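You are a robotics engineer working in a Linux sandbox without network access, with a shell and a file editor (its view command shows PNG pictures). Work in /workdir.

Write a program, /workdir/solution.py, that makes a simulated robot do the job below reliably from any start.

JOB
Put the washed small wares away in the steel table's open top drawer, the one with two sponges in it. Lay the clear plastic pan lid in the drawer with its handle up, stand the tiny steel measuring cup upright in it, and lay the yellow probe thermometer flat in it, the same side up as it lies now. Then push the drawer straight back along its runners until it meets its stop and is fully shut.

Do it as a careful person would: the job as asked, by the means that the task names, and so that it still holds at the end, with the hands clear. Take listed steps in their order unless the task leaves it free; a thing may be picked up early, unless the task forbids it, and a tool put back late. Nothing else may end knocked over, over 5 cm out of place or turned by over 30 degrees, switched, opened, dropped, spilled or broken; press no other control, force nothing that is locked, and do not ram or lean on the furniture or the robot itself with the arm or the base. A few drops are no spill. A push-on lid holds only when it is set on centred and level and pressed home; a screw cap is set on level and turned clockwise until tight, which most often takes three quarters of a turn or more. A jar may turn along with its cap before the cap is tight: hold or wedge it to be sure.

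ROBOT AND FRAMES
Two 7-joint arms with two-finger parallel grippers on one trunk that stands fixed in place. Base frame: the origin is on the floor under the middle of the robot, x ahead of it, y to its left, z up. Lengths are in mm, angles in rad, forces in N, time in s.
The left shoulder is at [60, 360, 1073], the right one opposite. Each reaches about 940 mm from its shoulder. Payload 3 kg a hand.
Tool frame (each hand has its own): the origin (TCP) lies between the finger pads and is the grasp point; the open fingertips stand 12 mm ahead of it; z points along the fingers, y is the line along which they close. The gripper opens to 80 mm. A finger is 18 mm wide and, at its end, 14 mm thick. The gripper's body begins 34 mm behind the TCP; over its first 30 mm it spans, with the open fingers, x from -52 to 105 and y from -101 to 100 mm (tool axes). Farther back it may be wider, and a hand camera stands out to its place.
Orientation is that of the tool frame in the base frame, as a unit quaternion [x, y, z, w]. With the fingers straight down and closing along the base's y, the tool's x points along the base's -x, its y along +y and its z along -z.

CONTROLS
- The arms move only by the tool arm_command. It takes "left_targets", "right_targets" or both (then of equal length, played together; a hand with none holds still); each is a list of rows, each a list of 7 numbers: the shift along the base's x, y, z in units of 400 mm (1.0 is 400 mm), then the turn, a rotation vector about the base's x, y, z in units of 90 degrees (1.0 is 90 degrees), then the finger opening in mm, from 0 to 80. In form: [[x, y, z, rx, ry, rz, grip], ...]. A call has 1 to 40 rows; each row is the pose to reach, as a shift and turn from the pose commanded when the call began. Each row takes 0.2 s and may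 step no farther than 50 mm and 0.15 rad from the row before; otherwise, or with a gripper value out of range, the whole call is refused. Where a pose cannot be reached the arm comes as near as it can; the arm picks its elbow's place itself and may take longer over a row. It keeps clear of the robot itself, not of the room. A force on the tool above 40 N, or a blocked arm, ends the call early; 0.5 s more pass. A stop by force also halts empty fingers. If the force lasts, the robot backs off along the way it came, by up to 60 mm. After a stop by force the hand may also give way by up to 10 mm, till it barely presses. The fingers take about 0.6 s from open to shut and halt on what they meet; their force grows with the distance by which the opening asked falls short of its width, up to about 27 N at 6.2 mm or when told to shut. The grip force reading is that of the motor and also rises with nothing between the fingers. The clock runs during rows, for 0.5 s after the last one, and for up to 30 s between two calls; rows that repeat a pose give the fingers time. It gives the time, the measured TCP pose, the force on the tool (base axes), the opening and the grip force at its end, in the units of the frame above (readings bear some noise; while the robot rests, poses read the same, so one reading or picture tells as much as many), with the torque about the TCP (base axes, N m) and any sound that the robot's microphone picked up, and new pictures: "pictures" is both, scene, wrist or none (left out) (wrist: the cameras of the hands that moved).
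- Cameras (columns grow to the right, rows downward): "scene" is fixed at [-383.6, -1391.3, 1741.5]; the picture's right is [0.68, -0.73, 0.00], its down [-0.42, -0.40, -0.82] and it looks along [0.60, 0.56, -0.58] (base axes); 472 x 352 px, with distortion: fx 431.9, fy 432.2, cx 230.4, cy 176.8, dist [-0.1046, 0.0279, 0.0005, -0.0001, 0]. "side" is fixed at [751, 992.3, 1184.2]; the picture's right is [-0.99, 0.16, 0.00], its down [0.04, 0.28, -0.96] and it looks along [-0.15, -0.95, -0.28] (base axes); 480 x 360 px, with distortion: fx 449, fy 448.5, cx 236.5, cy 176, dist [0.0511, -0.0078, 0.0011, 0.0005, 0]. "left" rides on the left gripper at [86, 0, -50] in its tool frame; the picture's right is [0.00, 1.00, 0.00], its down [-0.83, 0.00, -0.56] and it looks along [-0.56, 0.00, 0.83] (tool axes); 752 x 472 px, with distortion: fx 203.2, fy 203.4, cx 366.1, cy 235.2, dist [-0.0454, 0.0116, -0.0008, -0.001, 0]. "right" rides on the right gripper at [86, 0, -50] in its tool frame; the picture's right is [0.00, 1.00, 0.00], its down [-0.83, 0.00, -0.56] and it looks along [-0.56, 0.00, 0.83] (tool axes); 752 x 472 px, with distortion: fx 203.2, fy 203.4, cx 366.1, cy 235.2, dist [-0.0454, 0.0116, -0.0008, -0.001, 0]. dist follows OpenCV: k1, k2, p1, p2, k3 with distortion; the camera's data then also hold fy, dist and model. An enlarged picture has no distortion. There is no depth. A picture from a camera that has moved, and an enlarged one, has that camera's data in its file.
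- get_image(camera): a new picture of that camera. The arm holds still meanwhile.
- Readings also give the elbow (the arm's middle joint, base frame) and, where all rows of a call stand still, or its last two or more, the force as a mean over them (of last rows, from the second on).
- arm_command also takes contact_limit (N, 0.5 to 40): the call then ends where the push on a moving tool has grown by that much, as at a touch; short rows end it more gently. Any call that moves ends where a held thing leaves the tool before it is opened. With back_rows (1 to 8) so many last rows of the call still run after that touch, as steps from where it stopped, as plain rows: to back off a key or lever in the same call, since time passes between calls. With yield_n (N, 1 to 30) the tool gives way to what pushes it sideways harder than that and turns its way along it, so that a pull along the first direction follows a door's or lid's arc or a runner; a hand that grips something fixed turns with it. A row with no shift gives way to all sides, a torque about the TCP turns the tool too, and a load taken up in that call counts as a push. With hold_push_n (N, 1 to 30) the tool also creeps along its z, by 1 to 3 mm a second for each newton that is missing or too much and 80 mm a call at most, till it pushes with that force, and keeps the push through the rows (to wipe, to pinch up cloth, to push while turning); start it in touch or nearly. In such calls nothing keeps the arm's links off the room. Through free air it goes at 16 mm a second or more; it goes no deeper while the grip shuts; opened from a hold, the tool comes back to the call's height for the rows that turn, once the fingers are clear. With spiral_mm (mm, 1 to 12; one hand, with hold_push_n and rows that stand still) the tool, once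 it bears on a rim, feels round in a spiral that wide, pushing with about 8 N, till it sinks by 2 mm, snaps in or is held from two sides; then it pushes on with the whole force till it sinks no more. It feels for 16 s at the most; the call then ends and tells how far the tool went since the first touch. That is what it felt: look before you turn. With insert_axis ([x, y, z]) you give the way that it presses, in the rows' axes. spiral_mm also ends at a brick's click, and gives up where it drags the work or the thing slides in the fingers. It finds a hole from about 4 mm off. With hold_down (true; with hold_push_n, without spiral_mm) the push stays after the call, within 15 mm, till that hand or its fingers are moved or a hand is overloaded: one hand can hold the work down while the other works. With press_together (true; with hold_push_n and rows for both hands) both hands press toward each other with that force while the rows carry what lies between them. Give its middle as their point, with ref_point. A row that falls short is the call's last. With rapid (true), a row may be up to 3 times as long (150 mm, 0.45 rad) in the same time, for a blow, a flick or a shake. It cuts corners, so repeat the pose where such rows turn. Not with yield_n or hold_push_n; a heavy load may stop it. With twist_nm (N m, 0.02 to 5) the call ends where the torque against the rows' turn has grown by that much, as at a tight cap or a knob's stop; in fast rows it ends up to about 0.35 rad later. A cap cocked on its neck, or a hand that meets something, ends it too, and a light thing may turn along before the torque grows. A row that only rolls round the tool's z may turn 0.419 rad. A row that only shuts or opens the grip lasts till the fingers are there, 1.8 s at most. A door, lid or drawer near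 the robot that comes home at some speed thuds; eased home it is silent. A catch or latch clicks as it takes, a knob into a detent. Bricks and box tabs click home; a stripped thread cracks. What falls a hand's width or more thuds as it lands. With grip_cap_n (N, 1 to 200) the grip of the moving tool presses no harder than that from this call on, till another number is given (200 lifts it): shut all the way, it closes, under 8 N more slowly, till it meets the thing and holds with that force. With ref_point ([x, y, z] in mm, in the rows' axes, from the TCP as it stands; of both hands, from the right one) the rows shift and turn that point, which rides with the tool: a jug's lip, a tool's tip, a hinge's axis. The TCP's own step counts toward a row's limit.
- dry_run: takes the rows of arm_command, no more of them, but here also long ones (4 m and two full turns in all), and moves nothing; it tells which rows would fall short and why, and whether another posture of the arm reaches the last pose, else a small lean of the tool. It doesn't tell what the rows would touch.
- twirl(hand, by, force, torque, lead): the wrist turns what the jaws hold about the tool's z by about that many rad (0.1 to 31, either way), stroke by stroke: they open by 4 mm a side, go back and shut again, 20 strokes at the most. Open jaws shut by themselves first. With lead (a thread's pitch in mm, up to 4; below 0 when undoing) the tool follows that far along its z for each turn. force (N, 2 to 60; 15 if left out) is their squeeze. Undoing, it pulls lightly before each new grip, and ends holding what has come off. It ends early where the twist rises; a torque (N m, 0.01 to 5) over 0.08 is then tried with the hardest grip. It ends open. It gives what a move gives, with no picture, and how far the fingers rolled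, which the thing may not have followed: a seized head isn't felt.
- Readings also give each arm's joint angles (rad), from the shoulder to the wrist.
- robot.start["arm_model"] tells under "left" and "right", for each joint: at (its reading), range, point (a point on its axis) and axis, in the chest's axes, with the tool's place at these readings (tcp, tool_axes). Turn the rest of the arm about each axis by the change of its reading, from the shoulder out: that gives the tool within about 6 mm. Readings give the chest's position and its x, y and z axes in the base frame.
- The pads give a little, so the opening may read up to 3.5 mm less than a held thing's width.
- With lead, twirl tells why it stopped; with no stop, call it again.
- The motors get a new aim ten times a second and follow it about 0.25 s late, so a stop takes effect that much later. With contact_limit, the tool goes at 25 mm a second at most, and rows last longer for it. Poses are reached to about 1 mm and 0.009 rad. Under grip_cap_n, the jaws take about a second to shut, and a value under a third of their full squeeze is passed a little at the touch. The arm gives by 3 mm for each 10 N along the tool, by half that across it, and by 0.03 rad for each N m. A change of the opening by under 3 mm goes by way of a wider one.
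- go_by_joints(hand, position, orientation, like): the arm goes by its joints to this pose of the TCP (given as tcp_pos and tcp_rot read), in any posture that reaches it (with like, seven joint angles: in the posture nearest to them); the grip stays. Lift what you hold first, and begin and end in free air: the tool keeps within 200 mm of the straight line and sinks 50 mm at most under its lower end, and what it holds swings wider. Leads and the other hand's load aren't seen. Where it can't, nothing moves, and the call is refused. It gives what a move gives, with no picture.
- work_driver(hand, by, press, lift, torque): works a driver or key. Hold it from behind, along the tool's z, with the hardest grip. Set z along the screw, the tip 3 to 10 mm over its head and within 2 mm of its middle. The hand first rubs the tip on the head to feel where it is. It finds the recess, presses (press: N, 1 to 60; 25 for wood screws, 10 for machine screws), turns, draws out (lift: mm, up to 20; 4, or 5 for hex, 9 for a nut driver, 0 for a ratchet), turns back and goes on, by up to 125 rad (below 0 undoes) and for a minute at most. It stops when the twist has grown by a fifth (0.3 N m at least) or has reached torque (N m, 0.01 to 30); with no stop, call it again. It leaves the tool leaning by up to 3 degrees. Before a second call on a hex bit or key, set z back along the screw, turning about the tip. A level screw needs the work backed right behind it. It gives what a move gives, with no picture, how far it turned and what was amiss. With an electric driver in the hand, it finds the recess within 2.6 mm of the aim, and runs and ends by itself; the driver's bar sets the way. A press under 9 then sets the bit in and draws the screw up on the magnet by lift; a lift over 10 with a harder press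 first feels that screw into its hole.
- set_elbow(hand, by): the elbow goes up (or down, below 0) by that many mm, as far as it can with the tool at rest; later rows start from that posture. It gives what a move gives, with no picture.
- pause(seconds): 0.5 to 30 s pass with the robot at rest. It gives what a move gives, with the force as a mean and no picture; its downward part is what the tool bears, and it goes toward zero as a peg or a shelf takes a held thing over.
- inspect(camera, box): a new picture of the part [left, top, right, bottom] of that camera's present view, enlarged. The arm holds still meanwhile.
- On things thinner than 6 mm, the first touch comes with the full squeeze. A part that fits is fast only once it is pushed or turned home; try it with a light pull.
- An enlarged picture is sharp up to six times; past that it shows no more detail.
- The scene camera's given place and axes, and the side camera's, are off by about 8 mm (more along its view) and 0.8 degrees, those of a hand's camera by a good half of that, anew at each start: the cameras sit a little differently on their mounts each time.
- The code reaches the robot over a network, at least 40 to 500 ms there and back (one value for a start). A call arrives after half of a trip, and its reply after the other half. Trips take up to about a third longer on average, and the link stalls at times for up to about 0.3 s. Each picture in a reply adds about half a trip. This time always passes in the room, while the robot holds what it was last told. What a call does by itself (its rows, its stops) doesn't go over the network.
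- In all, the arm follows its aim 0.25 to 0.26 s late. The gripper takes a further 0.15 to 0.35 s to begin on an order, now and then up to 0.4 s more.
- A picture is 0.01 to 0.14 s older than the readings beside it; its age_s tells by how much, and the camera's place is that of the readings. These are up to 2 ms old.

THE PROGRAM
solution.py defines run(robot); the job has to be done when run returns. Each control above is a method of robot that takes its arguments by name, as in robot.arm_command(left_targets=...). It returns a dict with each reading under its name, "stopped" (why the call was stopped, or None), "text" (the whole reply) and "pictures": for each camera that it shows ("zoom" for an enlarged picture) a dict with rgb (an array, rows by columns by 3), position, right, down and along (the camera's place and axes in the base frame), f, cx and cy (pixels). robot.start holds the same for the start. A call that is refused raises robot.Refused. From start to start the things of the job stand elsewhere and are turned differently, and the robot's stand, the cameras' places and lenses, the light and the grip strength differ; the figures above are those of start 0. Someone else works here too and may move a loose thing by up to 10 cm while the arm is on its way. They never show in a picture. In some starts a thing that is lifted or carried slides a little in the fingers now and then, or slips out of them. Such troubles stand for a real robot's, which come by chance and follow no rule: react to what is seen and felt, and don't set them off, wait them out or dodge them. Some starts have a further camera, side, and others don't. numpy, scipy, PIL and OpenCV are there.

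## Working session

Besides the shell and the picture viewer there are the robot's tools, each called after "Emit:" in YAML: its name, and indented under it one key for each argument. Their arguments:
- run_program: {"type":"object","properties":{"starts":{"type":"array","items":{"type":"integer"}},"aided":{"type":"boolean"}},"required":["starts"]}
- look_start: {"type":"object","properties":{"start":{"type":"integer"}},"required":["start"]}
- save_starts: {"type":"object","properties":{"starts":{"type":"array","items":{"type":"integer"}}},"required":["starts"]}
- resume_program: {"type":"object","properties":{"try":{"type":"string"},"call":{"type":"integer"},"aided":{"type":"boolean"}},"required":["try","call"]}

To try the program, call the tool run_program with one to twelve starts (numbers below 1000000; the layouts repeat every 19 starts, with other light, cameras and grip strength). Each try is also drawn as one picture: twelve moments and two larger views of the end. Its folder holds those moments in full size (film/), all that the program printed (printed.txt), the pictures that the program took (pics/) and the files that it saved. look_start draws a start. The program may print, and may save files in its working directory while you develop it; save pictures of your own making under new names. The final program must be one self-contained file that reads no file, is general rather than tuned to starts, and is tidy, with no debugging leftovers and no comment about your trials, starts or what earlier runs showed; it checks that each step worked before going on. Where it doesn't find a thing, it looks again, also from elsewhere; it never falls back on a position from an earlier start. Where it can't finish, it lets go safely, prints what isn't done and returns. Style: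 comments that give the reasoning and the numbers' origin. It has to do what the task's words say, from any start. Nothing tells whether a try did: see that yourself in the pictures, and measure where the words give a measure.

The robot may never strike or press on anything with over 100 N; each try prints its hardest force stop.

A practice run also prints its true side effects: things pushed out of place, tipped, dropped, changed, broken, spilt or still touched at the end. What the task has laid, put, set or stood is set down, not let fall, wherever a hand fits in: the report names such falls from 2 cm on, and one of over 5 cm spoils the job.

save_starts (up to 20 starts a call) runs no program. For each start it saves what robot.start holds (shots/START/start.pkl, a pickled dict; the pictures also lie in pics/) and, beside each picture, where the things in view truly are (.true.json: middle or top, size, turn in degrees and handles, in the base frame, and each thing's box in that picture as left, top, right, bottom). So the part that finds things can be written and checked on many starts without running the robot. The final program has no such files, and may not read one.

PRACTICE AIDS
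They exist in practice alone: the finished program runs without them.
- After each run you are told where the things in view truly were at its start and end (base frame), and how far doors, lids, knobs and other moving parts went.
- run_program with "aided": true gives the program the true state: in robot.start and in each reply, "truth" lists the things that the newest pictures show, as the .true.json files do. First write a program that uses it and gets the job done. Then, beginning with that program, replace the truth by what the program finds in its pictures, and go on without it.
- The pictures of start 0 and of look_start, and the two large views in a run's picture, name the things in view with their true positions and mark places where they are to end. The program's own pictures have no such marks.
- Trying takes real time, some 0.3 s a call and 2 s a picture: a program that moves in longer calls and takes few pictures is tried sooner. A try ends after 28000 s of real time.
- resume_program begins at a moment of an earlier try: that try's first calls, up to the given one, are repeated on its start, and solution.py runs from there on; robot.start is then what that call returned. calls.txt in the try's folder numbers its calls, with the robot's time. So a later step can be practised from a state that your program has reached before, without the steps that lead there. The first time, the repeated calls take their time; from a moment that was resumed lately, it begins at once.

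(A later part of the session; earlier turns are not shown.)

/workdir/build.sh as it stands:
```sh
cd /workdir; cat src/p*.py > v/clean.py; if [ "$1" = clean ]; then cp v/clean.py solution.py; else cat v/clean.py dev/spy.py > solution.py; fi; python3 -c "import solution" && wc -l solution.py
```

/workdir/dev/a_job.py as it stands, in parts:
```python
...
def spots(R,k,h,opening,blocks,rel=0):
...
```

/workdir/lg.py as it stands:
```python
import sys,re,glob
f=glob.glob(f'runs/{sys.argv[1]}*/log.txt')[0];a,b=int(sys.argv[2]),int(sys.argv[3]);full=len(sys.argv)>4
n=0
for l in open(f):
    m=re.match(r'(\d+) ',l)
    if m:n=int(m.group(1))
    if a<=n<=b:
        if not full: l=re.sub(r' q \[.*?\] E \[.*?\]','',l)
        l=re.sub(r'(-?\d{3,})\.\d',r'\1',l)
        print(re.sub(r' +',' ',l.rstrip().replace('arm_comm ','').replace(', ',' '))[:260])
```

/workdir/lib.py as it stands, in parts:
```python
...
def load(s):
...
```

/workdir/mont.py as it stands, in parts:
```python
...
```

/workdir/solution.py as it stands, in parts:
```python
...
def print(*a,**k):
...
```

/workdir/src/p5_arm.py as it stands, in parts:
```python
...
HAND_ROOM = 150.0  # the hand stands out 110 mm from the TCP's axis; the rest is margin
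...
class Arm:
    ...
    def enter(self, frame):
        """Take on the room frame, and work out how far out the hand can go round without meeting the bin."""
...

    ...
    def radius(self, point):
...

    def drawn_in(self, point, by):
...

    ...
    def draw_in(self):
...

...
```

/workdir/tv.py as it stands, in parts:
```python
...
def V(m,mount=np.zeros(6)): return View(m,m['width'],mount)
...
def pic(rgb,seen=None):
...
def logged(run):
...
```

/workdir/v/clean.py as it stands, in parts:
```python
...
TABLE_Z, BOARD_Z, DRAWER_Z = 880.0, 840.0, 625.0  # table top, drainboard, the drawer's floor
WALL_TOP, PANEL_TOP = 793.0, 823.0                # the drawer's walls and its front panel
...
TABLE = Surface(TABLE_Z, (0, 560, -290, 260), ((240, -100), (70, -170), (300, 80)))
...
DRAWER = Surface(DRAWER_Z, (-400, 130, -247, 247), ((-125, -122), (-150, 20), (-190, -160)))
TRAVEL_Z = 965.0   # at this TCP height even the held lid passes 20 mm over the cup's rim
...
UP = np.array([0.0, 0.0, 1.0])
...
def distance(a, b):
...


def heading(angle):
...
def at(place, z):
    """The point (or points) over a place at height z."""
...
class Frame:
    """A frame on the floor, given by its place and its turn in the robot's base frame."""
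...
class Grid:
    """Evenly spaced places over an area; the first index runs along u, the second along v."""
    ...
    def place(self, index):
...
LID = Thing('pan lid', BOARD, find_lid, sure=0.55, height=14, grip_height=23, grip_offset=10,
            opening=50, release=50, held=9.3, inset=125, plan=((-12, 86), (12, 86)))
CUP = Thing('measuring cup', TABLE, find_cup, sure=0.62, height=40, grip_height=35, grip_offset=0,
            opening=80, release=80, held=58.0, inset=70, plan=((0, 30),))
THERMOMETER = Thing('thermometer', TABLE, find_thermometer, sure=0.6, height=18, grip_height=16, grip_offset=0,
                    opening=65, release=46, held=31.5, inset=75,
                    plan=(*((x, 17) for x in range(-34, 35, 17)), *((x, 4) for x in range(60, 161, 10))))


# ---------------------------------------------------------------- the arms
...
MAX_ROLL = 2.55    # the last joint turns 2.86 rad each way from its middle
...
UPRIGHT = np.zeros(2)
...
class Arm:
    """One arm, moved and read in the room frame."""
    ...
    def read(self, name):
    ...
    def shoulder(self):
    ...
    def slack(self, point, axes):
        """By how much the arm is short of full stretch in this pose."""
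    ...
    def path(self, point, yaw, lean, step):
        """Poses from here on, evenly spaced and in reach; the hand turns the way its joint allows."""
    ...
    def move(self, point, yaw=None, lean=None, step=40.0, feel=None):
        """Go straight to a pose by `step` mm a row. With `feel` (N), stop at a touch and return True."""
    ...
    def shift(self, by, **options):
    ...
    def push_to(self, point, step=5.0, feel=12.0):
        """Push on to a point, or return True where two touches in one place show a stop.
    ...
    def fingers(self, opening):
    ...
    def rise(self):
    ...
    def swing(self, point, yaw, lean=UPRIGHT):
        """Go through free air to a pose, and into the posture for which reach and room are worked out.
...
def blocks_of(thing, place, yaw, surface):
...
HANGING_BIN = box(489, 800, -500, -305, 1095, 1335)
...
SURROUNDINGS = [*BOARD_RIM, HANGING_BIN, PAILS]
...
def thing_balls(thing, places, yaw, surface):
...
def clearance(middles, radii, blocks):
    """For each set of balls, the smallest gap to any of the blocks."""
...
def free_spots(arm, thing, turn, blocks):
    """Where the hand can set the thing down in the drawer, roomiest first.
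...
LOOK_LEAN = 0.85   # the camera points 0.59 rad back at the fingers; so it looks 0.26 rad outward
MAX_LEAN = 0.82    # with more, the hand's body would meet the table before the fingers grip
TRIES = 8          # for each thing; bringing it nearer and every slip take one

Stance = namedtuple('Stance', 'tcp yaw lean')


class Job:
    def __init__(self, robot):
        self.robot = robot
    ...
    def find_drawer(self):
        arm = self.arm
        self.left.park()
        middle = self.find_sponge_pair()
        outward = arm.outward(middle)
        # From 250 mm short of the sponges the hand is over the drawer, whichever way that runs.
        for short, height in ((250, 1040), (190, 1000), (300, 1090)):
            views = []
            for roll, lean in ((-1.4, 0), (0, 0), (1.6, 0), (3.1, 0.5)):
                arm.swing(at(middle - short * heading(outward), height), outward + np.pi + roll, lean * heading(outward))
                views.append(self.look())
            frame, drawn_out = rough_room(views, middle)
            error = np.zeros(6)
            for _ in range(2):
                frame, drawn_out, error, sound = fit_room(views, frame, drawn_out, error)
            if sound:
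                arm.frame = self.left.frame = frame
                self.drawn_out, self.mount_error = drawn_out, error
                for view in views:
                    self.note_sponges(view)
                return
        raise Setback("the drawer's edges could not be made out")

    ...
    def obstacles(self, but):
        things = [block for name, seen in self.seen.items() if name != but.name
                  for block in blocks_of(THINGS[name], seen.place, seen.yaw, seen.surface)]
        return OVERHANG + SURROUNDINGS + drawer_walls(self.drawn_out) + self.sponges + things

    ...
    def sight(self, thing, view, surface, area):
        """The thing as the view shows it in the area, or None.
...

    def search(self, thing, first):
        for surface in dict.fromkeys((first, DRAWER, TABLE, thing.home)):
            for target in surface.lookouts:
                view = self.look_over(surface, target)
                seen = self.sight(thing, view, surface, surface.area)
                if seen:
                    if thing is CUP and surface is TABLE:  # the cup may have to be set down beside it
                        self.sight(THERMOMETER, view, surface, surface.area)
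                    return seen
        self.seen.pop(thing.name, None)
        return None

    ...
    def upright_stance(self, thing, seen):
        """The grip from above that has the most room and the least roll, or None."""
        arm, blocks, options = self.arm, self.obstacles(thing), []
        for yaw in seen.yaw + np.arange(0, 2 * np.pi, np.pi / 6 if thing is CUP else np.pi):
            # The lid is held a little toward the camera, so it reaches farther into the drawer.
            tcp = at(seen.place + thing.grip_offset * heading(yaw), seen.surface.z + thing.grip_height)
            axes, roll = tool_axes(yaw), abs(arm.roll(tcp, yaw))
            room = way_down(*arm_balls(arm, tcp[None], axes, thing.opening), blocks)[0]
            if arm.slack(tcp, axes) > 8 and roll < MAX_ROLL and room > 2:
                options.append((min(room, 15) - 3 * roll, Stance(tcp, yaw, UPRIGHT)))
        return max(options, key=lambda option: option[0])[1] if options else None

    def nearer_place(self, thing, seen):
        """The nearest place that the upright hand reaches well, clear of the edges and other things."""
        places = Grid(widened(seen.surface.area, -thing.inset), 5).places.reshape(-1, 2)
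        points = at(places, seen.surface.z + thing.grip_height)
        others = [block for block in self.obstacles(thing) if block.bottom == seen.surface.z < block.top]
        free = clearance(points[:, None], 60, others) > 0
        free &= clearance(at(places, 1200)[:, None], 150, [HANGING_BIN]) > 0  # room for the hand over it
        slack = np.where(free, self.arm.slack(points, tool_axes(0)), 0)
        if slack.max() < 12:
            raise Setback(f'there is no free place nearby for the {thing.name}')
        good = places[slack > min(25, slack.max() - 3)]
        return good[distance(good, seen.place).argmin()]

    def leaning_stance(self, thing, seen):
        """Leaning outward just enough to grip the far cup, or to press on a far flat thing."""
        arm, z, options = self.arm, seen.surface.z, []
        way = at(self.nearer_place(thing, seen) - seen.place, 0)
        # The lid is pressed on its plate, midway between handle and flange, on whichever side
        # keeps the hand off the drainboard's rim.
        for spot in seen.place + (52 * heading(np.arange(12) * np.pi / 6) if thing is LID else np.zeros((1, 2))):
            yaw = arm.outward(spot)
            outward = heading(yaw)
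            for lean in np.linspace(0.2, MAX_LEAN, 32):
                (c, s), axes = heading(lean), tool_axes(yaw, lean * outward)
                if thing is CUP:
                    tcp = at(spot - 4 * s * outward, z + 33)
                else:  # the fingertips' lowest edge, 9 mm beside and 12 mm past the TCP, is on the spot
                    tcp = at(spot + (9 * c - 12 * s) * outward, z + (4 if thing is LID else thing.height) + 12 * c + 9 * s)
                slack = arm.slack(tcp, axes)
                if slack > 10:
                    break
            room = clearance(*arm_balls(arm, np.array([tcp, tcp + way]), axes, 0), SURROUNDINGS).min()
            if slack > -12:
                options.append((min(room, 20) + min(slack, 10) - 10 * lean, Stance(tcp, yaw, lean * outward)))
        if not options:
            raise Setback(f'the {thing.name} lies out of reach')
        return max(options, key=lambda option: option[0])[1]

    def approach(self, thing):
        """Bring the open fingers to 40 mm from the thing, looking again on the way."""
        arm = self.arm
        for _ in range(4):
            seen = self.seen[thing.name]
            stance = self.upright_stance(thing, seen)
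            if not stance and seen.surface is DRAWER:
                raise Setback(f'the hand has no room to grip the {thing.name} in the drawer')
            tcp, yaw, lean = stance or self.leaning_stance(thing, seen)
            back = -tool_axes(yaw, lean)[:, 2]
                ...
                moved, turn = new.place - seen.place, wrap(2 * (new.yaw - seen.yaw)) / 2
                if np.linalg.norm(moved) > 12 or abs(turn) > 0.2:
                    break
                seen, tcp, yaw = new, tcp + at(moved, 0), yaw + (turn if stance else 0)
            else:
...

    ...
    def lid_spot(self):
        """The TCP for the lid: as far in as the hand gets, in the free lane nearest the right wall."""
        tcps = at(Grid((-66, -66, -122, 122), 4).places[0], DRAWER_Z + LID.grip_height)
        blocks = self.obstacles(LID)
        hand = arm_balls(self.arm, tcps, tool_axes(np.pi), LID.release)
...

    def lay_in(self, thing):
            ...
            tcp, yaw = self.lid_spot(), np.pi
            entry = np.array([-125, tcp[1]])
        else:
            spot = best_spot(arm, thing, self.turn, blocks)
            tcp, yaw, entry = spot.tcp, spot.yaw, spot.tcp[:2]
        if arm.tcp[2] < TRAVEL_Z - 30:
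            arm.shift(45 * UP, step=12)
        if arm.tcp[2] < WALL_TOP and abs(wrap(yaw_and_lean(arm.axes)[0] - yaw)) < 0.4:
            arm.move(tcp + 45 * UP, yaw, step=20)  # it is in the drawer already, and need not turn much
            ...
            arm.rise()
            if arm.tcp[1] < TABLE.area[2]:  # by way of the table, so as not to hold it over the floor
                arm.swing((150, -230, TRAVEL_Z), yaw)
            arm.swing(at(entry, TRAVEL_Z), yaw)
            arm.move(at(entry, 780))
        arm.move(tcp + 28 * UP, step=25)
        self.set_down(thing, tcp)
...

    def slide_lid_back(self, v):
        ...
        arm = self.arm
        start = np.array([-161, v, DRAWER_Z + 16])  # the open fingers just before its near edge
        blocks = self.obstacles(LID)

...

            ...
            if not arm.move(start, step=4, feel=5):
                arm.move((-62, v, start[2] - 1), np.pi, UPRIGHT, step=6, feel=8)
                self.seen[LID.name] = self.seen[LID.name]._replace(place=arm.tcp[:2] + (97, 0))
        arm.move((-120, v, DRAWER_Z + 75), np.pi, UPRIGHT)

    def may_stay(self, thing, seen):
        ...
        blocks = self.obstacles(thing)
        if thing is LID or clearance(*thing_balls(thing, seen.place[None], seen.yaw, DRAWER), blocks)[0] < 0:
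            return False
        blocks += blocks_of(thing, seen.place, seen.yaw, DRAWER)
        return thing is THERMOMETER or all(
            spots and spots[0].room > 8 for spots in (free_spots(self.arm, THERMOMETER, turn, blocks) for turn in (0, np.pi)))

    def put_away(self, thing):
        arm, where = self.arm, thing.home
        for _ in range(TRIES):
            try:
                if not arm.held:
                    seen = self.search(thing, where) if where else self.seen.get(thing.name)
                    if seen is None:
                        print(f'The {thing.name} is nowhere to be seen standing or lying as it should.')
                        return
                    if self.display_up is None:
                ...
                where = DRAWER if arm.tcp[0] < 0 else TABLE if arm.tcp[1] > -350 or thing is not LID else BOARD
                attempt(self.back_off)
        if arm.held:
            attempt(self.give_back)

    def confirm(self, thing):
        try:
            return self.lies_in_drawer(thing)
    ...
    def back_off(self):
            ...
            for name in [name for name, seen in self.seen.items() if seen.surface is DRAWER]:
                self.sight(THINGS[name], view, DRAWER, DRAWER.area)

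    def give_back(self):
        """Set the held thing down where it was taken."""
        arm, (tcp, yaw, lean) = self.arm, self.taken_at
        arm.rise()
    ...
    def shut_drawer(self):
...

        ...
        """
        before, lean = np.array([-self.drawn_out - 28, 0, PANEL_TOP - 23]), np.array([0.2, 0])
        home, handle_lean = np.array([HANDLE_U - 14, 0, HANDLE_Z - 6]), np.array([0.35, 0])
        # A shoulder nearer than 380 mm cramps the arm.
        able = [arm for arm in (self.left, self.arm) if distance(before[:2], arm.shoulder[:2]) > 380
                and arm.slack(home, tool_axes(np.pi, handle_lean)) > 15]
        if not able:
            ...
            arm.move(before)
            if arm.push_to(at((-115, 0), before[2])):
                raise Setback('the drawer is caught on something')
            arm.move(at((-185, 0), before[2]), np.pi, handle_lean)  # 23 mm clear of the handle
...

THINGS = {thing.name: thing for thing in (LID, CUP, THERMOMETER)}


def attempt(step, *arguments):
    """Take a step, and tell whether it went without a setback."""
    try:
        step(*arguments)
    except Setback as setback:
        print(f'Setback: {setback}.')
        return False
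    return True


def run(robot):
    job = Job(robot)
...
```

```bash
cd /workdir && python3 - <<'E'
def edit(path, pairs):
    s=open(path).read()
    for a,b in pairs:
        assert s.count(a)==1,(path,a,s.count(a))
        s=s.replace(a,b)
    open(path,'w').write(s)

edit('src/p4_find.py',[
("""                    plan=(*((x, 17) for x in range(-34, 35, 17)), *((x, 4) for x in range(60, 161, 10))))
""","""                    plan=(*((x, 17) for x in range(-34, 35, 17)), *((x, 4) for x in range(60, 161, 10))))
THINGS = {thing.name: thing for thing in (LID, CUP, THERMOMETER)}  # in the task's order
"""),
])

edit('src/p7_job.py',[
("""Stance = namedtuple('Stance', 'tcp yaw lean')


class Job:
""","""LID_U = -66.0      # the TCP where the lid is laid down: the hand's body is 14 mm off the table's edge
LID_HALF = 88.0    # half the lid's length
TABLE_CORNER = (150, -230, TRAVEL_Z)  # over the table, on the way from the drainboard to the drawer

Stance = namedtuple('Stance', 'tcp yaw lean')


def attempt(step, *arguments):
    \"\"\"Take a step, and tell whether it went without a setback.\"\"\"
    try:
        step(*arguments)
    except Setback as setback:
        print(f'Setback: {setback}.')
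        return False
    return True


class Job:
"""),
("""            views = []
            for roll, lean in ((-1.4, 0), (0, 0), (1.6, 0), (3.1, 0.5)):
                arm.swing(at(middle - short * heading(outward), height), outward + np.pi + roll, lean * heading(outward))
""","""            views, point = [], at(middle - short * heading(outward), height)
            # A quarter turn from picture to picture; a camera that is turned outward looks back, unless it leans.
            for roll, lean in ((-1.4, 0), (0, 0), (1.6, 0), (3.1, 0.5)):
                arm.swing(point, outward + np.pi + roll, lean * heading(outward))
"""),
("""            for _ in range(2):
                frame,""","""            for _ in range(2):  # the second round takes its marks with the camera's mount corrected
                frame,"""),
("""                arm.frame = self.left.frame = frame
""","""                arm.enter(frame)
                self.left.enter(frame)
"""),
("OVERHANG + SURROUNDINGS","TABLE_TOP + SURROUNDINGS"),
("""    def search(self, thing, first):
""","""    def search(self, thing, first):
        \"\"\"Look for the thing on the surface given, then wherever else it may have come to lie.\"\"\"
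"""),
("""            if arm.slack(tcp, axes) > 8 and roll < MAX_ROLL and room > 2:
""","""            # The slack covers the arm model's error of 6 mm; more than 15 mm of room is of no use.
            if arm.slack(tcp, axes) > 8 and roll < MAX_ROLL and room > 2:
"""),
("""        free = clearance(points[:, None], 60, others) > 0
        free &= clearance(at(places, 1200)[:, None], 150, [HANGING_BIN]) > 0  # room for the hand over it
""","""        free = clearance(points[:, None], 60, others) > 0  # the open fingers stand out that far
        free &= clearance(at(places, HANGING_BIN.bottom)[:, None], HAND_ROOM, [HANGING_BIN]) > 0
"""),
("""        good = places[slack > min(25, slack.max() - 3)]
""","""        good = places[slack > min(25, slack.max() - 3)]  # a dragged thing lags or strays by some 15 mm
"""),
("""                if thing is CUP:
                    tcp = at(spot - 4 * s * outward, z + 33)
                else:  # the fingertips' lowest edge, 9 mm beside and 12 mm past the TCP, is on the spot
                    tcp = at(spot + (9 * c - 12 * s) * outward, z + (4 if thing is LID else thing.height) + 12 * c + 9 * s)
""","""                if thing is CUP:  # the slanting pads cross its rim where that is widest
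                    tcp = at(spot - 4 * s * outward, z + 33)
                else:  # the fingertips' lowest edge, 9 mm beside and 12 mm past the TCP, is on the spot
                    top = z + (4 if thing is LID else thing.height)
                    tcp = at(spot + (9 * c - 12 * s) * outward, top + 12 * c + 9 * s)
"""),
("""            if slack > -12:
""","""            if slack > -12:  # the pads, and the plate's flat, are wide enough to fall that much short
"""),
("""                if np.linalg.norm(moved) > 12 or abs(turn) > 0.2:
                    break
""","""                if np.linalg.norm(moved) > 12 or abs(turn) > 0.2:  # more than two looks differ by: plan anew
                    break
"""),
("""        tcps = at(Grid((-66, -66, -122, 122), 4).places[0], DRAWER_Z + LID.grip_height)
""","""        tcps = at(Grid((LID_U, LID_U, -122, 122), 4).places[0], DRAWER_Z + LID.grip_height)  # 25 mm off the walls
"""),
("""            entry = np.array([-125, tcp[1]])
""","""            entry = np.array([-LID_HALF - LID.grip_offset - 27, tcp[1]])
"""),
("""        if arm.tcp[2] < TRAVEL_Z - 30:
            arm.shift(45 * UP, step=12)
""","""        if arm.tcp[2] < TRAVEL_Z - 30:  # gently off the surface, and as high as the cup or a sponge
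            arm.shift(45 * UP, step=12)
"""),
("""            if arm.tcp[1] < TABLE.area[2]:  # by way of the table, so as not to hold it over the floor
                arm.swing((150, -230, TRAVEL_Z), yaw)
            arm.swing(at(entry, TRAVEL_Z), yaw)
            arm.move(at(entry, 780))
""","""            if arm.tcp[1] < TABLE.area[2]:  # so as not to hold it over the floor
                arm.swing(TABLE_CORNER, yaw)
            arm.swing(at(entry, TRAVEL_Z), yaw)
            arm.move(at(entry, 780))  # 20 mm lower than the table's frame
"""),
("""        start = np.array([-161, v, DRAWER_Z + 16])  # the open fingers just before its near edge
""","""        # The open fingers, 9 mm to each side of the TCP, go down 8 mm before its near edge.
        start = np.array([LID_U + LID.grip_offset - LID_HALF - 17, v, DRAWER_Z + LID.height + 2])
"""),
("""                arm.move((-62, v, start[2] - 1), np.pi, UPRIGHT, step=6, feel=8)
                self.seen[LID.name] = self.seen[LID.name]._replace(place=arm.tcp[:2] + (97, 0))
        arm.move((-120, v, DRAWER_Z + 75), np.pi, UPRIGHT)
""","""                arm.move((LID_U + 4, v, start[2] - 1), np.pi, UPRIGHT, step=6, feel=8)
                self.seen[LID.name] = self.seen[LID.name]._replace(place=arm.tcp[:2] + (9 + LID_HALF, 0))
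        arm.move((-120, v, DRAWER_Z + 75), np.pi, UPRIGHT)  # midway between the panel and the table
"""),
("""        if thing is LID or clearance(*thing_balls(thing, seen.place[None], seen.yaw, DRAWER), blocks)[0] < 0:
            return False
        blocks += blocks_of(thing, seen.place, seen.yaw, DRAWER)
        return thing is THERMOMETER or all(
            spots and spots[0].room > 8 for spots in (free_spots(self.arm, THERMOMETER, turn, blocks) for turn in (0, np.pi)))

    def put_away(self, thing):
        arm, where = self.arm, thing.home
""","""        if thing is LID or clearance(*thing_balls(thing, seen.place[None], seen.yaw, DRAWER), blocks)[0] < 2:
            return False  # the lid takes up the room that the others need; what touches may lie askew
        if thing is THERMOMETER:
            return True
        # The cup has to leave room for the thermometer, whichever way round that is gripped.
        blocks += blocks_of(thing, seen.place, seen.yaw, DRAWER)
        choices = [free_spots(self.arm, THERMOMETER, turn, blocks) for turn in (0, np.pi)]
        return all(spots and spots[0].room > 8 for spots in choices)

    def put_away(self, thing):
        \"\"\"Take the thing and lay it in, starting afresh from wherever it is after each setback.\"\"\"
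        arm, blocked = self.arm, 0
        where = thing.home  # the surface to search first; None while the last sighting holds
"""),
("""                attempt(self.back_off)
        if arm.held:
""","""                attempt(self.back_off)
                blocked += isinstance(setback, Blocked)
                if blocked > 1:  # going on would only strike the same thing again
                    break
        if arm.held:
"""),
("""        if not arm.held:
            arm.fingers(max(arm.opening, 50))
            arm.rise()
            arm.fingers(80)
""","""        if not arm.held:  # the fingers open only part way while they are down among the things
            arm.fingers(max(arm.opening, 50))
            arm.rise()
            arm.draw_in()
            arm.fingers(80)
"""),
("""                self.sight(THINGS[name], view, DRAWER, DRAWER.area)
""","""                self.sight(THINGS[name], view, DRAWER, DRAWER.area)
        else:
            arm.rise()
            arm.draw_in()
"""),
("""        before, lean = np.array([-self.drawn_out - 28, 0, PANEL_TOP - 23]), np.array([0.2, 0])
        home, handle_lean""","""        # The fingertips start 20 mm before the panel, and 30 mm below its top. Leaning toward
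        # the table keeps the hand's body off the panel.
        before, lean = np.array([-self.drawn_out - 28, 0, PANEL_TOP - 23]), np.array([0.2, 0])
        # With the drawer shut, the pads bear on the bar here: its radius and half a finger before it.
        home, handle_lean"""),
("""if distance(before[:2], arm.shoulder[:2]) > 380
""","""if arm.radius(before) > 380
"""),
("""            if arm.push_to(at((-115, 0), before[2])):
""","""            if arm.push_to(at((-115, 0), before[2])):  # the drawer then stands some 110 mm open
"""),
("""THINGS = {thing.name: thing for thing in (LID, CUP, THERMOMETER)}


def attempt(step, *arguments):
    \"\"\"Take a step, and tell whether it went without a setback.\"\"\"
    try:
        step(*arguments)
    except Setback as setback:
        print(f'Setback: {setback}.')
        return False
    return True


def run""","""def run"""),
("""MAX_LEAN = 0.82    # with more, the hand's body would meet the table before the fingers grip
TRIES = 8          # for each thing; bringing it nearer and every slip take one

LID_U""","""MAX_LEAN = 0.82    # with more, the hand's body would meet the table before the fingers grip
TRIES = 8          # for each thing; bringing it nearer and every slip take one
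LID_U"""),
])
E
sh build.sh && awk 'length > 120 {print FILENAME": "FNR": "length}' src/*.py; python3 -m pyflakes v/clean.py 2>&1 | head
python3 - <<'E'
import sys; sys.path.insert(0,'/workdir')
import solution as S, numpy as np
class R: start={}
a=S.Arm(R,'right'); a.enter(S.Frame(732,-87,np.radians(315))); print(a.free_radius, a.shoulder, a.drawn_in(np.array([501,-795,963.]),150))
print(-S.LID_HALF - S.LID.grip_offset - 27, S.LID_U + S.LID.grip_offset - S.LID_HALF - 17, S.LID.height+2)
E
```

```text
1271 solution.py
python3.13: No module named pyflakes
639.26973472121 [-282.13560569 -668.21590822 1073.        ] [ 352.92788358 -771.02817614  963.        ]
-125.0 -161.0 16
```

```bash
cd /workdir && sed -i 's/and 30 mm below its top/and 35 mm below its top/' src/p7_job.py && sh build.sh && python3 -c "print([(s,s%19) for s in range(114,133)])"
```

```text
1271 solution.py
[(114, 0), (115, 1), (116, 2), (117, 3), (118, 4), (119, 5), (120, 6), (121, 7), (122, 8), (123, 9), (124, 10), (125, 11), (126, 12), (127, 13), (128, 14), (129, 15), (130, 16), (131, 17), (132, 18)]
```

Emit:
run_program:
  starts: [119,138,114,115,116,117,118,120]

```text
start 119: the program ran to its end; ended at 301 s after 140 calls; force stops 0; side effects: none; picture: runs/017_start119/film.png
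truly, at the start (base frame, mm): clear pan lid middle [564.0, -1056.0, 852.0], turned 110.0 degrees; landing table top drawer tray top [712.0, -65.0, 625.0], turned -135.0 degrees; tiny measuring cup middle [991.0, -373.0, 900.0], turned -98.0 degrees; probe thermometer middle [903.0, -191.0, 889.0], turned 92.0 degrees; landing table top drawer middle [641.0, 6.0, 685.0], slid to 330.0 (shut 0.0, open 440.0)
truly, at the end (base frame, mm): clear pan lid middle [905.0, -433.0, 636.0], turned 135.0 degrees; tiny measuring cup middle [916.0, -255.0, 644.0], turned 172.0 degrees; probe thermometer middle [751.0, -290.0, 633.0], turned 165.0 degrees; landing table top drawer middle [874.0, -227.0, 685.0], slid to -0.0 (shut 0.0, open 440.0); sponge middle [898.0, -148.0, 641.0]
truly, parts that move: landing table top drawer slides from 0 (shut) to 440 (open) mm: 330 at the start, -0 to 330 on the way, -0 at the end; sanitizer pail bail turns from 0 (shut) to 220 (open) degrees: -0 at the start, -0 to -0 on the way, -0 at the end; landing table middle drawer slides from 0 (shut) to 440 (open) mm: -0 at the start, -0 to -0 on the way, -0 at the end; suds pail bail turns from 0 (shut) to 220 (open) degrees: -0 at the start, -0 to -0 on the way, -0 at the end
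Setback: the pan lid is not between the fingers.
Done: all three are in the drawer, and it is shut.

start 138: the program ran to its end; ended at 270 s after 137 calls; force stops 0; side effects: none; picture: runs/017_start138/film.png
truly, at the start (base frame, mm): clear pan lid middle [564.0, -1056.0, 852.0], turned 110.0 degrees; landing table top drawer tray top [712.0, -65.0, 625.0], turned -135.0 degrees; tiny measuring cup middle [991.0, -373.0, 900.0], turned -98.0 degrees; probe thermometer middle [903.0, -191.0, 889.0], turned 92.0 degrees; landing table top drawer middle [641.0, 6.0, 685.0], slid to 330.0 (shut 0.0, open 440.0)
truly, at the end (base frame, mm): clear pan lid middle [907.0, -432.0, 636.0], turned 135.0 degrees; tiny measuring cup middle [810.0, -261.0, 644.0], turned -95.0 degrees; probe thermometer middle [828.0, -314.0, 633.0], turned 15.0 degrees; landing table top drawer middle [874.0, -227.0, 685.0], slid to -0.0 (shut 0.0, open 440.0); sponge middle [898.0, -148.0, 641.0]
truly, parts that move: landing table top drawer slides from 0 (shut) to 440 (open) mm: 330 at the start, -0 to 330 on the way, -0 at the end; sanitizer pail bail turns from 0 (shut) to 220 (open) degrees: -0 at the start, -0 to -0 on the way, -0 at the end; landing table middle drawer slides from 0 (shut) to 440 (open) mm: -0 at the start, -0 to -0 on the way, -0 at the end; suds pail bail turns from 0 (shut) to 220 (open) degrees: -0 at the start, -0 to -0 on the way, -0 at the end
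Done: all three are in the drawer, and it is shut.

start 114: the program ran to its end; ended at 262 s after 113 calls; force stops 0; side effects: none; picture: runs/017_start114/film.png
truly, at the start (base frame, mm): clear pan lid middle [391.0, -1013.0, 852.0], turned 147.0 degrees; landing table top drawer tray top [606.0, -171.0, 625.0], turned -135.0 degrees; tiny measuring cup middle [718.0, -640.0, 900.0], turned 152.0 degrees; probe thermometer middle [820.0, -530.0, 889.0], turned 133.0 degrees; landing table top drawer middle [535.0, -100.0, 685.0], slid to 330.0 (shut 0.0, open 440.0)
truly, at the end (base frame, mm): clear pan lid middle [798.0, -539.0, 636.0], turned 135.0 degrees; tiny measuring cup middle [812.0, -362.0, 644.0], turned 60.0 degrees; probe thermometer middle [651.0, -376.0, 633.0], turned 165.0 degrees; landing table top drawer middle [768.0, -333.0, 685.0], slid to -0.0 (shut 0.0, open 440.0); sponge middle [792.0, -254.0, 641.0]
truly, parts that move: landing table top drawer slides from 0 (shut) to 440 (open) mm: 330 at the start, -0 to 330 on the way, -0 at the end; sanitizer pail bail turns from 0 (shut) to 220 (open) degrees: -0 at the start, -0 to -0 on the way, -0 at the end; landing table middle drawer slides from 0 (shut) to 440 (open) mm: -0 at the start, -0 to -0 on the way, -0 at the end; suds pail bail turns from 0 (shut) to 220 (open) degrees: -0 at the start, -0 to -0 on the way, -0 at the end
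Setback: the measuring cup is not between the fingers.
Done: all three are in the drawer, and it is shut.

start 115: the program ran to its end; ended at 182 s after 88 calls; force stops 0; side effects: none; picture: runs/017_start115/film.png
truly, at the start (base frame, mm): clear pan lid middle [495.0, -812.0, 852.0], turned -54.0 degrees; landing table top drawer tray top [606.0, -171.0, 625.0], turned -135.0 degrees; tiny measuring cup middle [719.0, -608.0, 900.0], turned -89.0 degrees; probe thermometer middle [750.0, -281.0, 889.0], turned -133.0 degrees; landing table top drawer middle [535.0, -100.0, 685.0], slid to 330.0 (shut 0.0, open 440.0)
truly, at the end (base frame, mm): clear pan lid middle [800.0, -540.0, 636.0], turned -45.0 degrees; tiny measuring cup middle [810.0, -362.0, 644.0], turned -150.0 degrees; probe thermometer middle [641.0, -395.0, 633.0], turned 165.0 degrees; landing table top drawer middle [768.0, -333.0, 685.0], slid to -0.0 (shut 0.0, open 440.0); pot brush middle [1017.0, 11.0, 902.0], turned -132.0 degrees; sponge middle [792.0, -254.0, 641.0]
truly, parts that move: landing table top drawer slides from 0 (shut) to 440 (open) mm: 330 at the start, -0 to 330 on the way, -0 at the end; sanitizer pail bail turns from 0 (shut) to 220 (open) degrees: -0 at the start, -0 to -0 on the way, -0 at the end; landing table middle drawer slides from 0 (shut) to 440 (open) mm: -0 at the start, -0 to -0 on the way, -0 at the end; suds pail bail turns from 0 (shut) to 220 (open) degrees: -0 at the start, -0 to -0 on the way, -0 at the end
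Done: all three are in the drawer, and it is shut.

start 116: the program ran to its end; ended at 182 s after 86 calls; force stops 0; side effects: none; picture: runs/017_start116/film.png
truly, at the start (base frame, mm): clear pan lid middle [382.0, -841.0, 852.0], turned 87.0 degrees; landing table top drawer tray top [748.0, -30.0, 625.0], turned -135.0 degrees; tiny measuring cup middle [835.0, -425.0, 900.0], turned 119.0 degrees; probe thermometer middle [779.0, -175.0, 889.0], turned 72.0 degrees; landing table top drawer middle [676.0, 42.0, 685.0], slid to 330.0 (shut 0.0, open 440.0)
truly, at the end (base frame, mm): clear pan lid middle [940.0, -397.0, 636.0], turned 135.0 degrees; tiny measuring cup middle [939.0, -226.0, 644.0], turned 29.0 degrees; probe thermometer middle [788.0, -252.0, 633.0], turned 165.0 degrees; landing table top drawer middle [910.0, -192.0, 685.0], slid to -0.0 (shut 0.0, open 440.0); sponge middle [933.0, -113.0, 641.0]
truly, parts that move: landing table top drawer slides from 0 (shut) to 440 (open) mm: 330 at the start, -0 to 330 on the way, -0 at the end; sanitizer pail bail turns from 0 (shut) to 220 (open) degrees: -0 at the start, -0 to -0 on the way, -0 at the end; landing table middle drawer slides from 0 (shut) to 440 (open) mm: -0 at the start, -0 to -0 on the way, -0 at the end
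Done: all three are in the drawer, and it is shut.

start 117: the program ran to its end; ended at 280 s after 133 calls; force stops 0; side effects: measuring cup tipped; picture: runs/017_start117/film.png
truly, at the start (base frame, mm): clear pan lid middle [342.0, -839.0, 852.0], turned 43.0 degrees; landing table top drawer tray top [677.0, -101.0, 625.0], turned -135.0 degrees; tiny measuring cup middle [838.0, -556.0, 900.0], turned -128.0 degrees; probe thermometer middle [914.0, -391.0, 889.0], turned 7.0 degrees; landing table top drawer middle [606.0, -29.0, 685.0], slid to 330.0 (shut 0.0, open 440.0)
truly, at the end (base frame, mm): clear pan lid middle [872.0, -464.0, 636.0], turned -45.0 degrees; tiny measuring cup middle [804.0, -211.0, 652.0], turned 171.0 degrees; probe thermometer middle [757.0, -310.0, 633.0], turned -165.0 degrees; landing table top drawer middle [839.0, -263.0, 685.0], slid to 0.0 (shut 0.0, open 440.0); sponge middle [864.0, -182.0, 641.0]
truly, parts that move: landing table top drawer slides from 0 (shut) to 440 (open) mm: 330 at the start, -0 to 330 on the way, 0 at the end; sanitizer pail bail turns from 0 (shut) to 220 (open) degrees: -0 at the start, -0 to -0 on the way, -0 at the end; landing table middle drawer slides from 0 (shut) to 440 (open) mm: -0 at the start, -0 to -0 on the way, -0 at the end; suds pail bail turns from 0 (shut) to 220 (open) degrees: -0 at the start, -0 to -0 on the way, -0 at the end
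Setback: the pan lid is not between the fingers.
Setback: the measuring cup is not between the fingers.
The measuring cup is nowhere to be seen standing or lying as it should.
Not done: the measuring cup is not in the drawer as it should be.

start 118: the program ran to its end; ended at 204 s after 101 calls; force stops 0; side effects: none; picture: runs/017_start118/film.png
truly, at the start (base frame, mm): clear pan lid middle [547.0, -967.0, 852.0], turned 9.0 degrees; landing table top drawer tray top [748.0, -101.0, 625.0], turned -135.0 degrees; tiny measuring cup middle [722.0, -230.0, 900.0], turned 6.0 degrees; probe thermometer middle [921.0, -248.0, 889.0], turned -91.0 degrees; landing table top drawer middle [676.0, -29.0, 685.0], slid to 330.0 (shut 0.0, open 440.0)
truly, at the end (base frame, mm): clear pan lid middle [942.0, -466.0, 636.0], turned -45.0 degrees; tiny measuring cup middle [942.0, -290.0, 644.0], turned -85.0 degrees; probe thermometer middle [782.0, -326.0, 633.0], turned 167.0 degrees; landing table top drawer middle [910.0, -262.0, 685.0], slid to -0.0 (shut 0.0, open 440.0); sponge middle [933.0, -184.0, 641.0]; pot brush middle [1171.0, 69.0, 902.0], turned -132.0 degrees
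truly, parts that move: landing table top drawer slides from 0 (shut) to 440 (open) mm: 330 at the start, -0 to 330 on the way, -0 at the end; sanitizer pail bail turns from 0 (shut) to 220 (open) degrees: -0 at the start, -0 to -0 on the way, -0 at the end; landing table middle drawer slides from 0 (shut) to 440 (open) mm: -0 at the start, -0 to -0 on the way, -0 at the end; suds pail bail turns from 0 (shut) to 220 (open) degrees: -0 at the start, -0 to -0 on the way, -0 at the end
Done: all three are in the drawer, and it is shut.

start 120: the program ran to its end; ended at 214 s after 103 calls; force stops 0; side effects: none; picture: runs/017_start120/film.png
truly, at the start (base frame, mm): clear pan lid middle [547.0, -955.0, 852.0], turned -143.0 degrees; landing table top drawer tray top [748.0, -101.0, 625.0], turned -135.0 degrees; tiny measuring cup middle [945.0, -447.0, 900.0], turned 87.0 degrees; probe thermometer middle [781.0, -303.0, 889.0], turned 46.0 degrees; landing table top drawer middle [676.0, -29.0, 685.0], slid to 330.0 (shut 0.0, open 440.0)
truly, at the end (base frame, mm): clear pan lid middle [942.0, -466.0, 636.0], turned 135.0 degrees; tiny measuring cup middle [950.0, -290.0, 644.0], turned -3.0 degrees; probe thermometer middle [796.0, -327.0, 633.0], turned 165.0 degrees; landing table top drawer middle [910.0, -262.0, 685.0], slid to -0.0 (shut 0.0, open 440.0); pot brush middle [1143.0, 97.0, 902.0], turned -132.0 degrees; sponge middle [933.0, -184.0, 641.0]
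truly, parts that move: landing table top drawer slides from 0 (shut) to 440 (open) mm: 330 at the start, -0 to 330 on the way, -0 at the end; sanitizer pail bail turns from 0 (shut) to 220 (open) degrees: -0 at the start, -0 to -0 on the way, -0 at the end; landing table middle drawer slides from 0 (shut) to 440 (open) mm: -0 at the start, -0 to -0 on the way, -0 at the end; suds pail bail turns from 0 (shut) to 220 (open) degrees: -0 at the start, -0 to -0 on the way, -0 at the end
Done: all three are in the drawer, and it is shut.
```

```bash
cd /workdir && python3 rep.py 017 016_start10[1-5] | cut -c1-230; python3 swings.py 017 | head -8
```

```text
== 016_start101 330.3 lid840:0.71 lid625:0.68 cup880:0.76 ter880:0.90 cup625:0.92 ter625:0.96
== 016_start102 330.7 lid840:0.73 lid625:0.61 cup880:0.84 ter880:0.85 cup625:0.90 ter625:0.95
== 016_start103 329.1 lid840:0.73 lid625:0.86 cup880:0.80 ter880:0.85 cup625:0.93 ter625:0.96
  93 thermometer 625 [inf inf] 0 0.00 None NONE
== 016_start104 330.5 lid840:0.72 lid625:0.81 cup880:0.75 ter880:0.78 cup625:0.85 ter625:0.94
  34 measuring cup 880 [ 171. -255.] 0 0.60 None NONE
== 016_start105 329.7 lid840:0.68 lid625:0.85 cup880:0.80 ter880:0.76 cup625:0.85 ter625:0.94
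  82 thermometer 625 [inf inf] 0 0.00 None NONE
== 017_start114 330.2 lid840:0.73 lid625:0.87 cup880:0.78 ter880:0.80 cup625:0.84 ter625:0.87
  45 go_by_joints<swing<lay_in [685.7, -284.9, 970.3] w0.0: stopped (right hand): the held thing left the tool; the commanded pose is now the measured one
  45 Setback: the measuring cup is not between the fingers.
== 017_start115 330.1 lid840:0.74 lid625:0.83 cup880:0.81 ter880:0.77 cup625:0.84 ter625:0.95
  84 push_to<shut_drawer [594.4, -160.7, 704.2] w0.2: heard: thud
== 017_start116 329.4 lid840:0.68 lid625:0.65 cup880:0.79 ter880:0.90 cup625:0.90 ter625:0.95
== 017_start117 330.0 lid840:0.72 lid625:0.71 cup880:0.81 ter880:0.66 ter625:0.95
  24 set_down<lay_in [564.0, -161.8, 660.3] w0.0: stopped in row 10 (right hand): the held thing left the tool; the commanded pose is now the measured one
  24 Setback: the pan lid is not between the fingers.
  71 go_by_joints<swing<lay_in [586.2, -27.0, 965.9] w48.1: heard: thud
  72 lay_in [586.6, -26.8, 957.6] w0.0: stopped in row 2 (right hand): the held thing left the tool; the commanded pose is now the measured one
  72 Setback: the measuring cup is not between the fingers.
  75 measuring cup 625 [ 77. -73.] 0 0.42 None NONE
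  77 measuring cup 625 [-191. 9.] 0 0.56 None NONE
  79 measuring cup 625 [-194. -4.] 0 0.43 None NONE
  81 measuring cup 880 [334. 208.] 0 0.46 None NONE
  83 measuring cup 880 [ 248. -133.] 0 0.29 None NONE
  85 measuring cup 880 [341. 229.] 0 0.47 None NONE
  85 The measuring cup is nowhere to be seen standing or lying as it should.
  133 Not done: the measuring cup is not in the drawer as it should be.
== 017_start118 330.4 lid840:0.69 lid625:0.87 cup880:0.83 ter880:0.76 cup625:0.83 ter625:0.95
  35 measuring cup 880 [228. 208.] 0 0.47 None NONE
== 017_start119 329.9 lid840:0.71 lid625:0.60 cup880:0.73 ter880:0.89 cup625:0.85 ter625:0.93
  36 Setback: the pan lid is not between the fingers.
  121 thermometer 625 [inf inf] 0 0.00 None NONE
== 017_start120 330.1 lid840:0.71 lid625:0.86 cup880:0.81 ter880:0.89 cup625:0.89 ter625:0.95
  84 thermometer 625 [inf inf] 0 0.00 None NONE
== 017_start138 330.2 lid840:0.60 lid625:0.65 cup880:0.80 ter880:0.89 cup625:0.91 ter625:0.93
140
bin
   017_start114 38 joints<swing<approach 79.8 21 [ 108. -208. 1057.] [ 379. -254. 1021.]
   017_start114 45 joints<swing<lay_in 0.0 36 [ 383. -245.  959.] [110. -27. 968.]
   017_start117 52 joints<swing<approach 80.0 39 [ 119. -220. 1061.] [ 389. -221. 1025.]
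   017_start117 64 joints<swing<approach 79.6 41 [ 359. -222.  998.] [ 374. -206. 1021.]
   017_start115 37 joints<swing<approach 80.0 46 [ 108. -207. 1064.] [ 360. -237. 1026.]
   017_start115 44 joints<swing<lay_in 56.6 61 [ 362. -229.  961.] [-75.  11. 967.]
```

View /workdir/runs/017_start117/film.png

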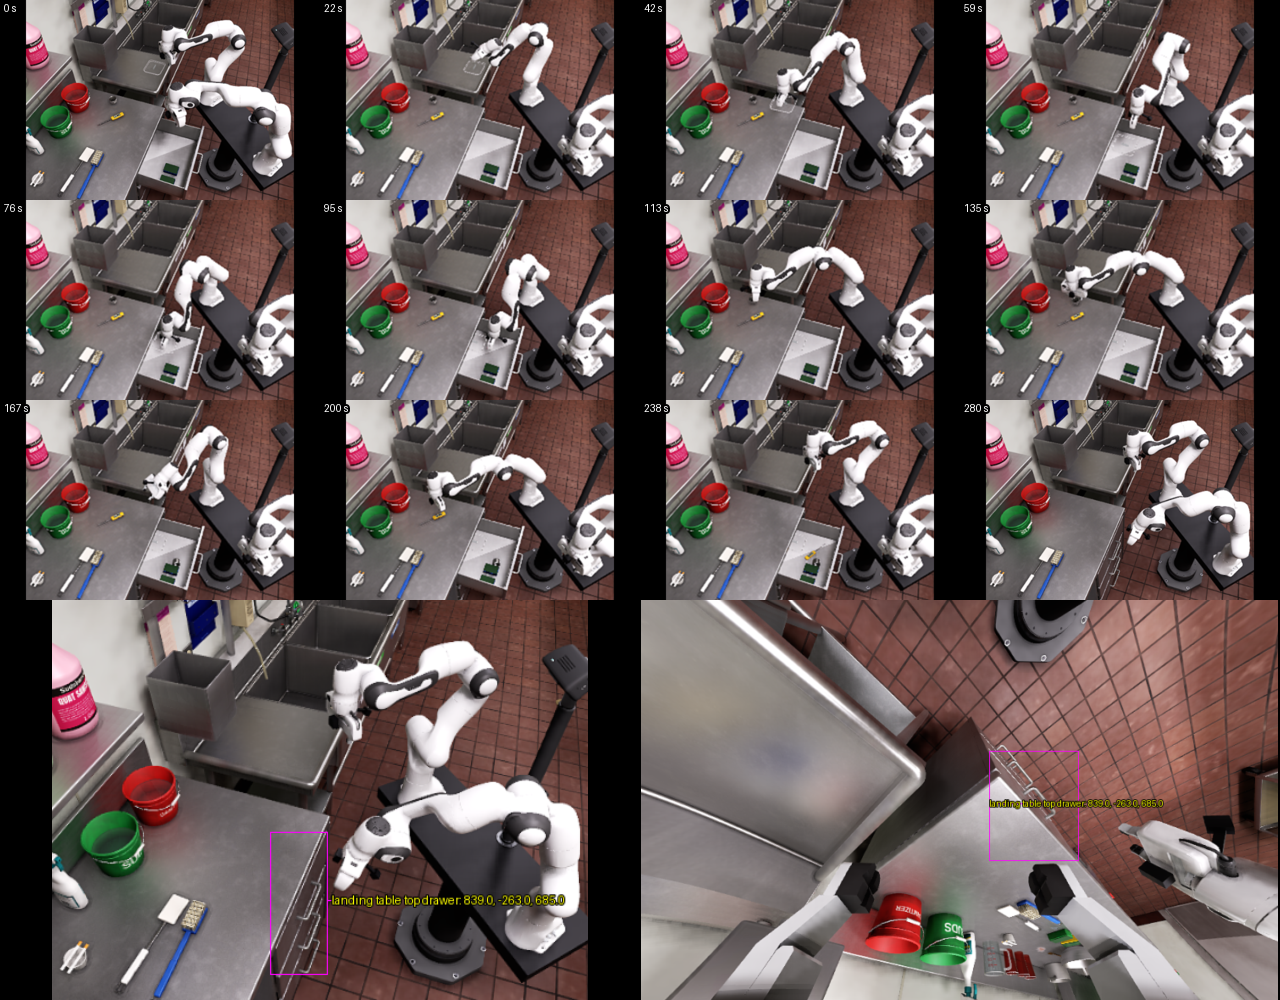

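```bash
cd /workdir && python3 lg.py 017_start117 68 80 | cut -c1-200; cat show.py; python3 - <<'E'
import json,glob
for f in sorted(glob.glob('/workdir/runs/017_start117/view_*.json')):
    m=json.load(open(f))
    if 70<m['call']<82: print(f[-20:],m['call'],m['label'])
E
```

```text
68 137 r close_on [826 -531 914] F [1.1 -0.4 0.9] w 79.6 0.0
69 140 r fingers<grip<close_on [826 -531 914] F [0.0 0.3 0.3] w 58.3 29.2
70 144 r lay_in [826 -530 958] F [-0.7 -0.5 -0.2] w 58.3 28.7
71 146 go_by_jo r go_by_joints<swing<lay_in [586 -27.0 965] F [0.4 0.3 0.2] w 48.1 0.1 heard: thud
72 147 r lay_in [586 -26.8 957] F [1.2 -0.1 -1.5] w 0.0 22.4 stopped in row 2 (right hand): the held thing left the tool; the commanded pose is now the measured one
 # PRINT Setback: the measuring cup is not between the fingers.
73 149 r fingers<back_off [586 -26.7 959] F [0.0 -0.7 -0.3] w 50.0 0.1
74 151 r fingers<back_off [586 -26.8 959] F [0.3 0.7 -0.8] w 79.8 0.0
75 154 go_by_jo r go_by_joints<swing<look_over<search [522 -119 964] F [0.1 0.0 -0.4] w 79.8 0.1
 # sight measuring cup 625 [ 77. -73.] 0 0.42 None NONE
77 157 go_by_jo r go_by_joints<swing<look_over<search [605 -1.4 965] F [-0.3 -0.4 0.3] w 79.8 0.1
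 # sight measuring cup 625 [-191. 9.] 0 0.56 None NONE
79 159 go_by_jo r go_by_joints<swing<look_over<search [449 -101 964] F [0.4 -0.9 0.1] w 79.8 0.1
 # sight measuring cup 625 [-194. -4.] 0 0.43 None NONE
import sys,glob,json
from mont import mont
r=sys.argv[1];fs=sorted(glob.glob(f'runs/{r}*/view_*.png'))
sel=[int(x) for x in sys.argv[4:]]
fs=[f for f in fs if not sel or int(f.split('view_')[1][:3]) in sel]
mont(fs,int(sys.argv[2]),'v/a.png',float(sys.argv[3]),[f.split('view_')[1][:3]+' c'+str(json.load(open(f[:-3]+'json'))['call'])+' '+json.load(open(f[:-3]+'json'))['label'][:30] for f in fs])
/view_021_right.json 76 look<look_over<search
/view_022_right.json 78 look<look_over<search
/view_023_right.json 80 look<look_over<search
```

```bash
cd /workdir && python3 - <<'E'
from tv import *
ms,F,e=logged('017_start117')
ims=[]
for m in ms:
    if m['n'] in (21,22,23):
        v=V(m,e);rgb,seen=v.top(F,Grid((-290,-60,-110,130),0.6),DRAWER_Z+27);ims.append(pic(rgb))
cv2.imwrite('v/a.png',np.hstack(ims))
E
```

```text
(no output)
```

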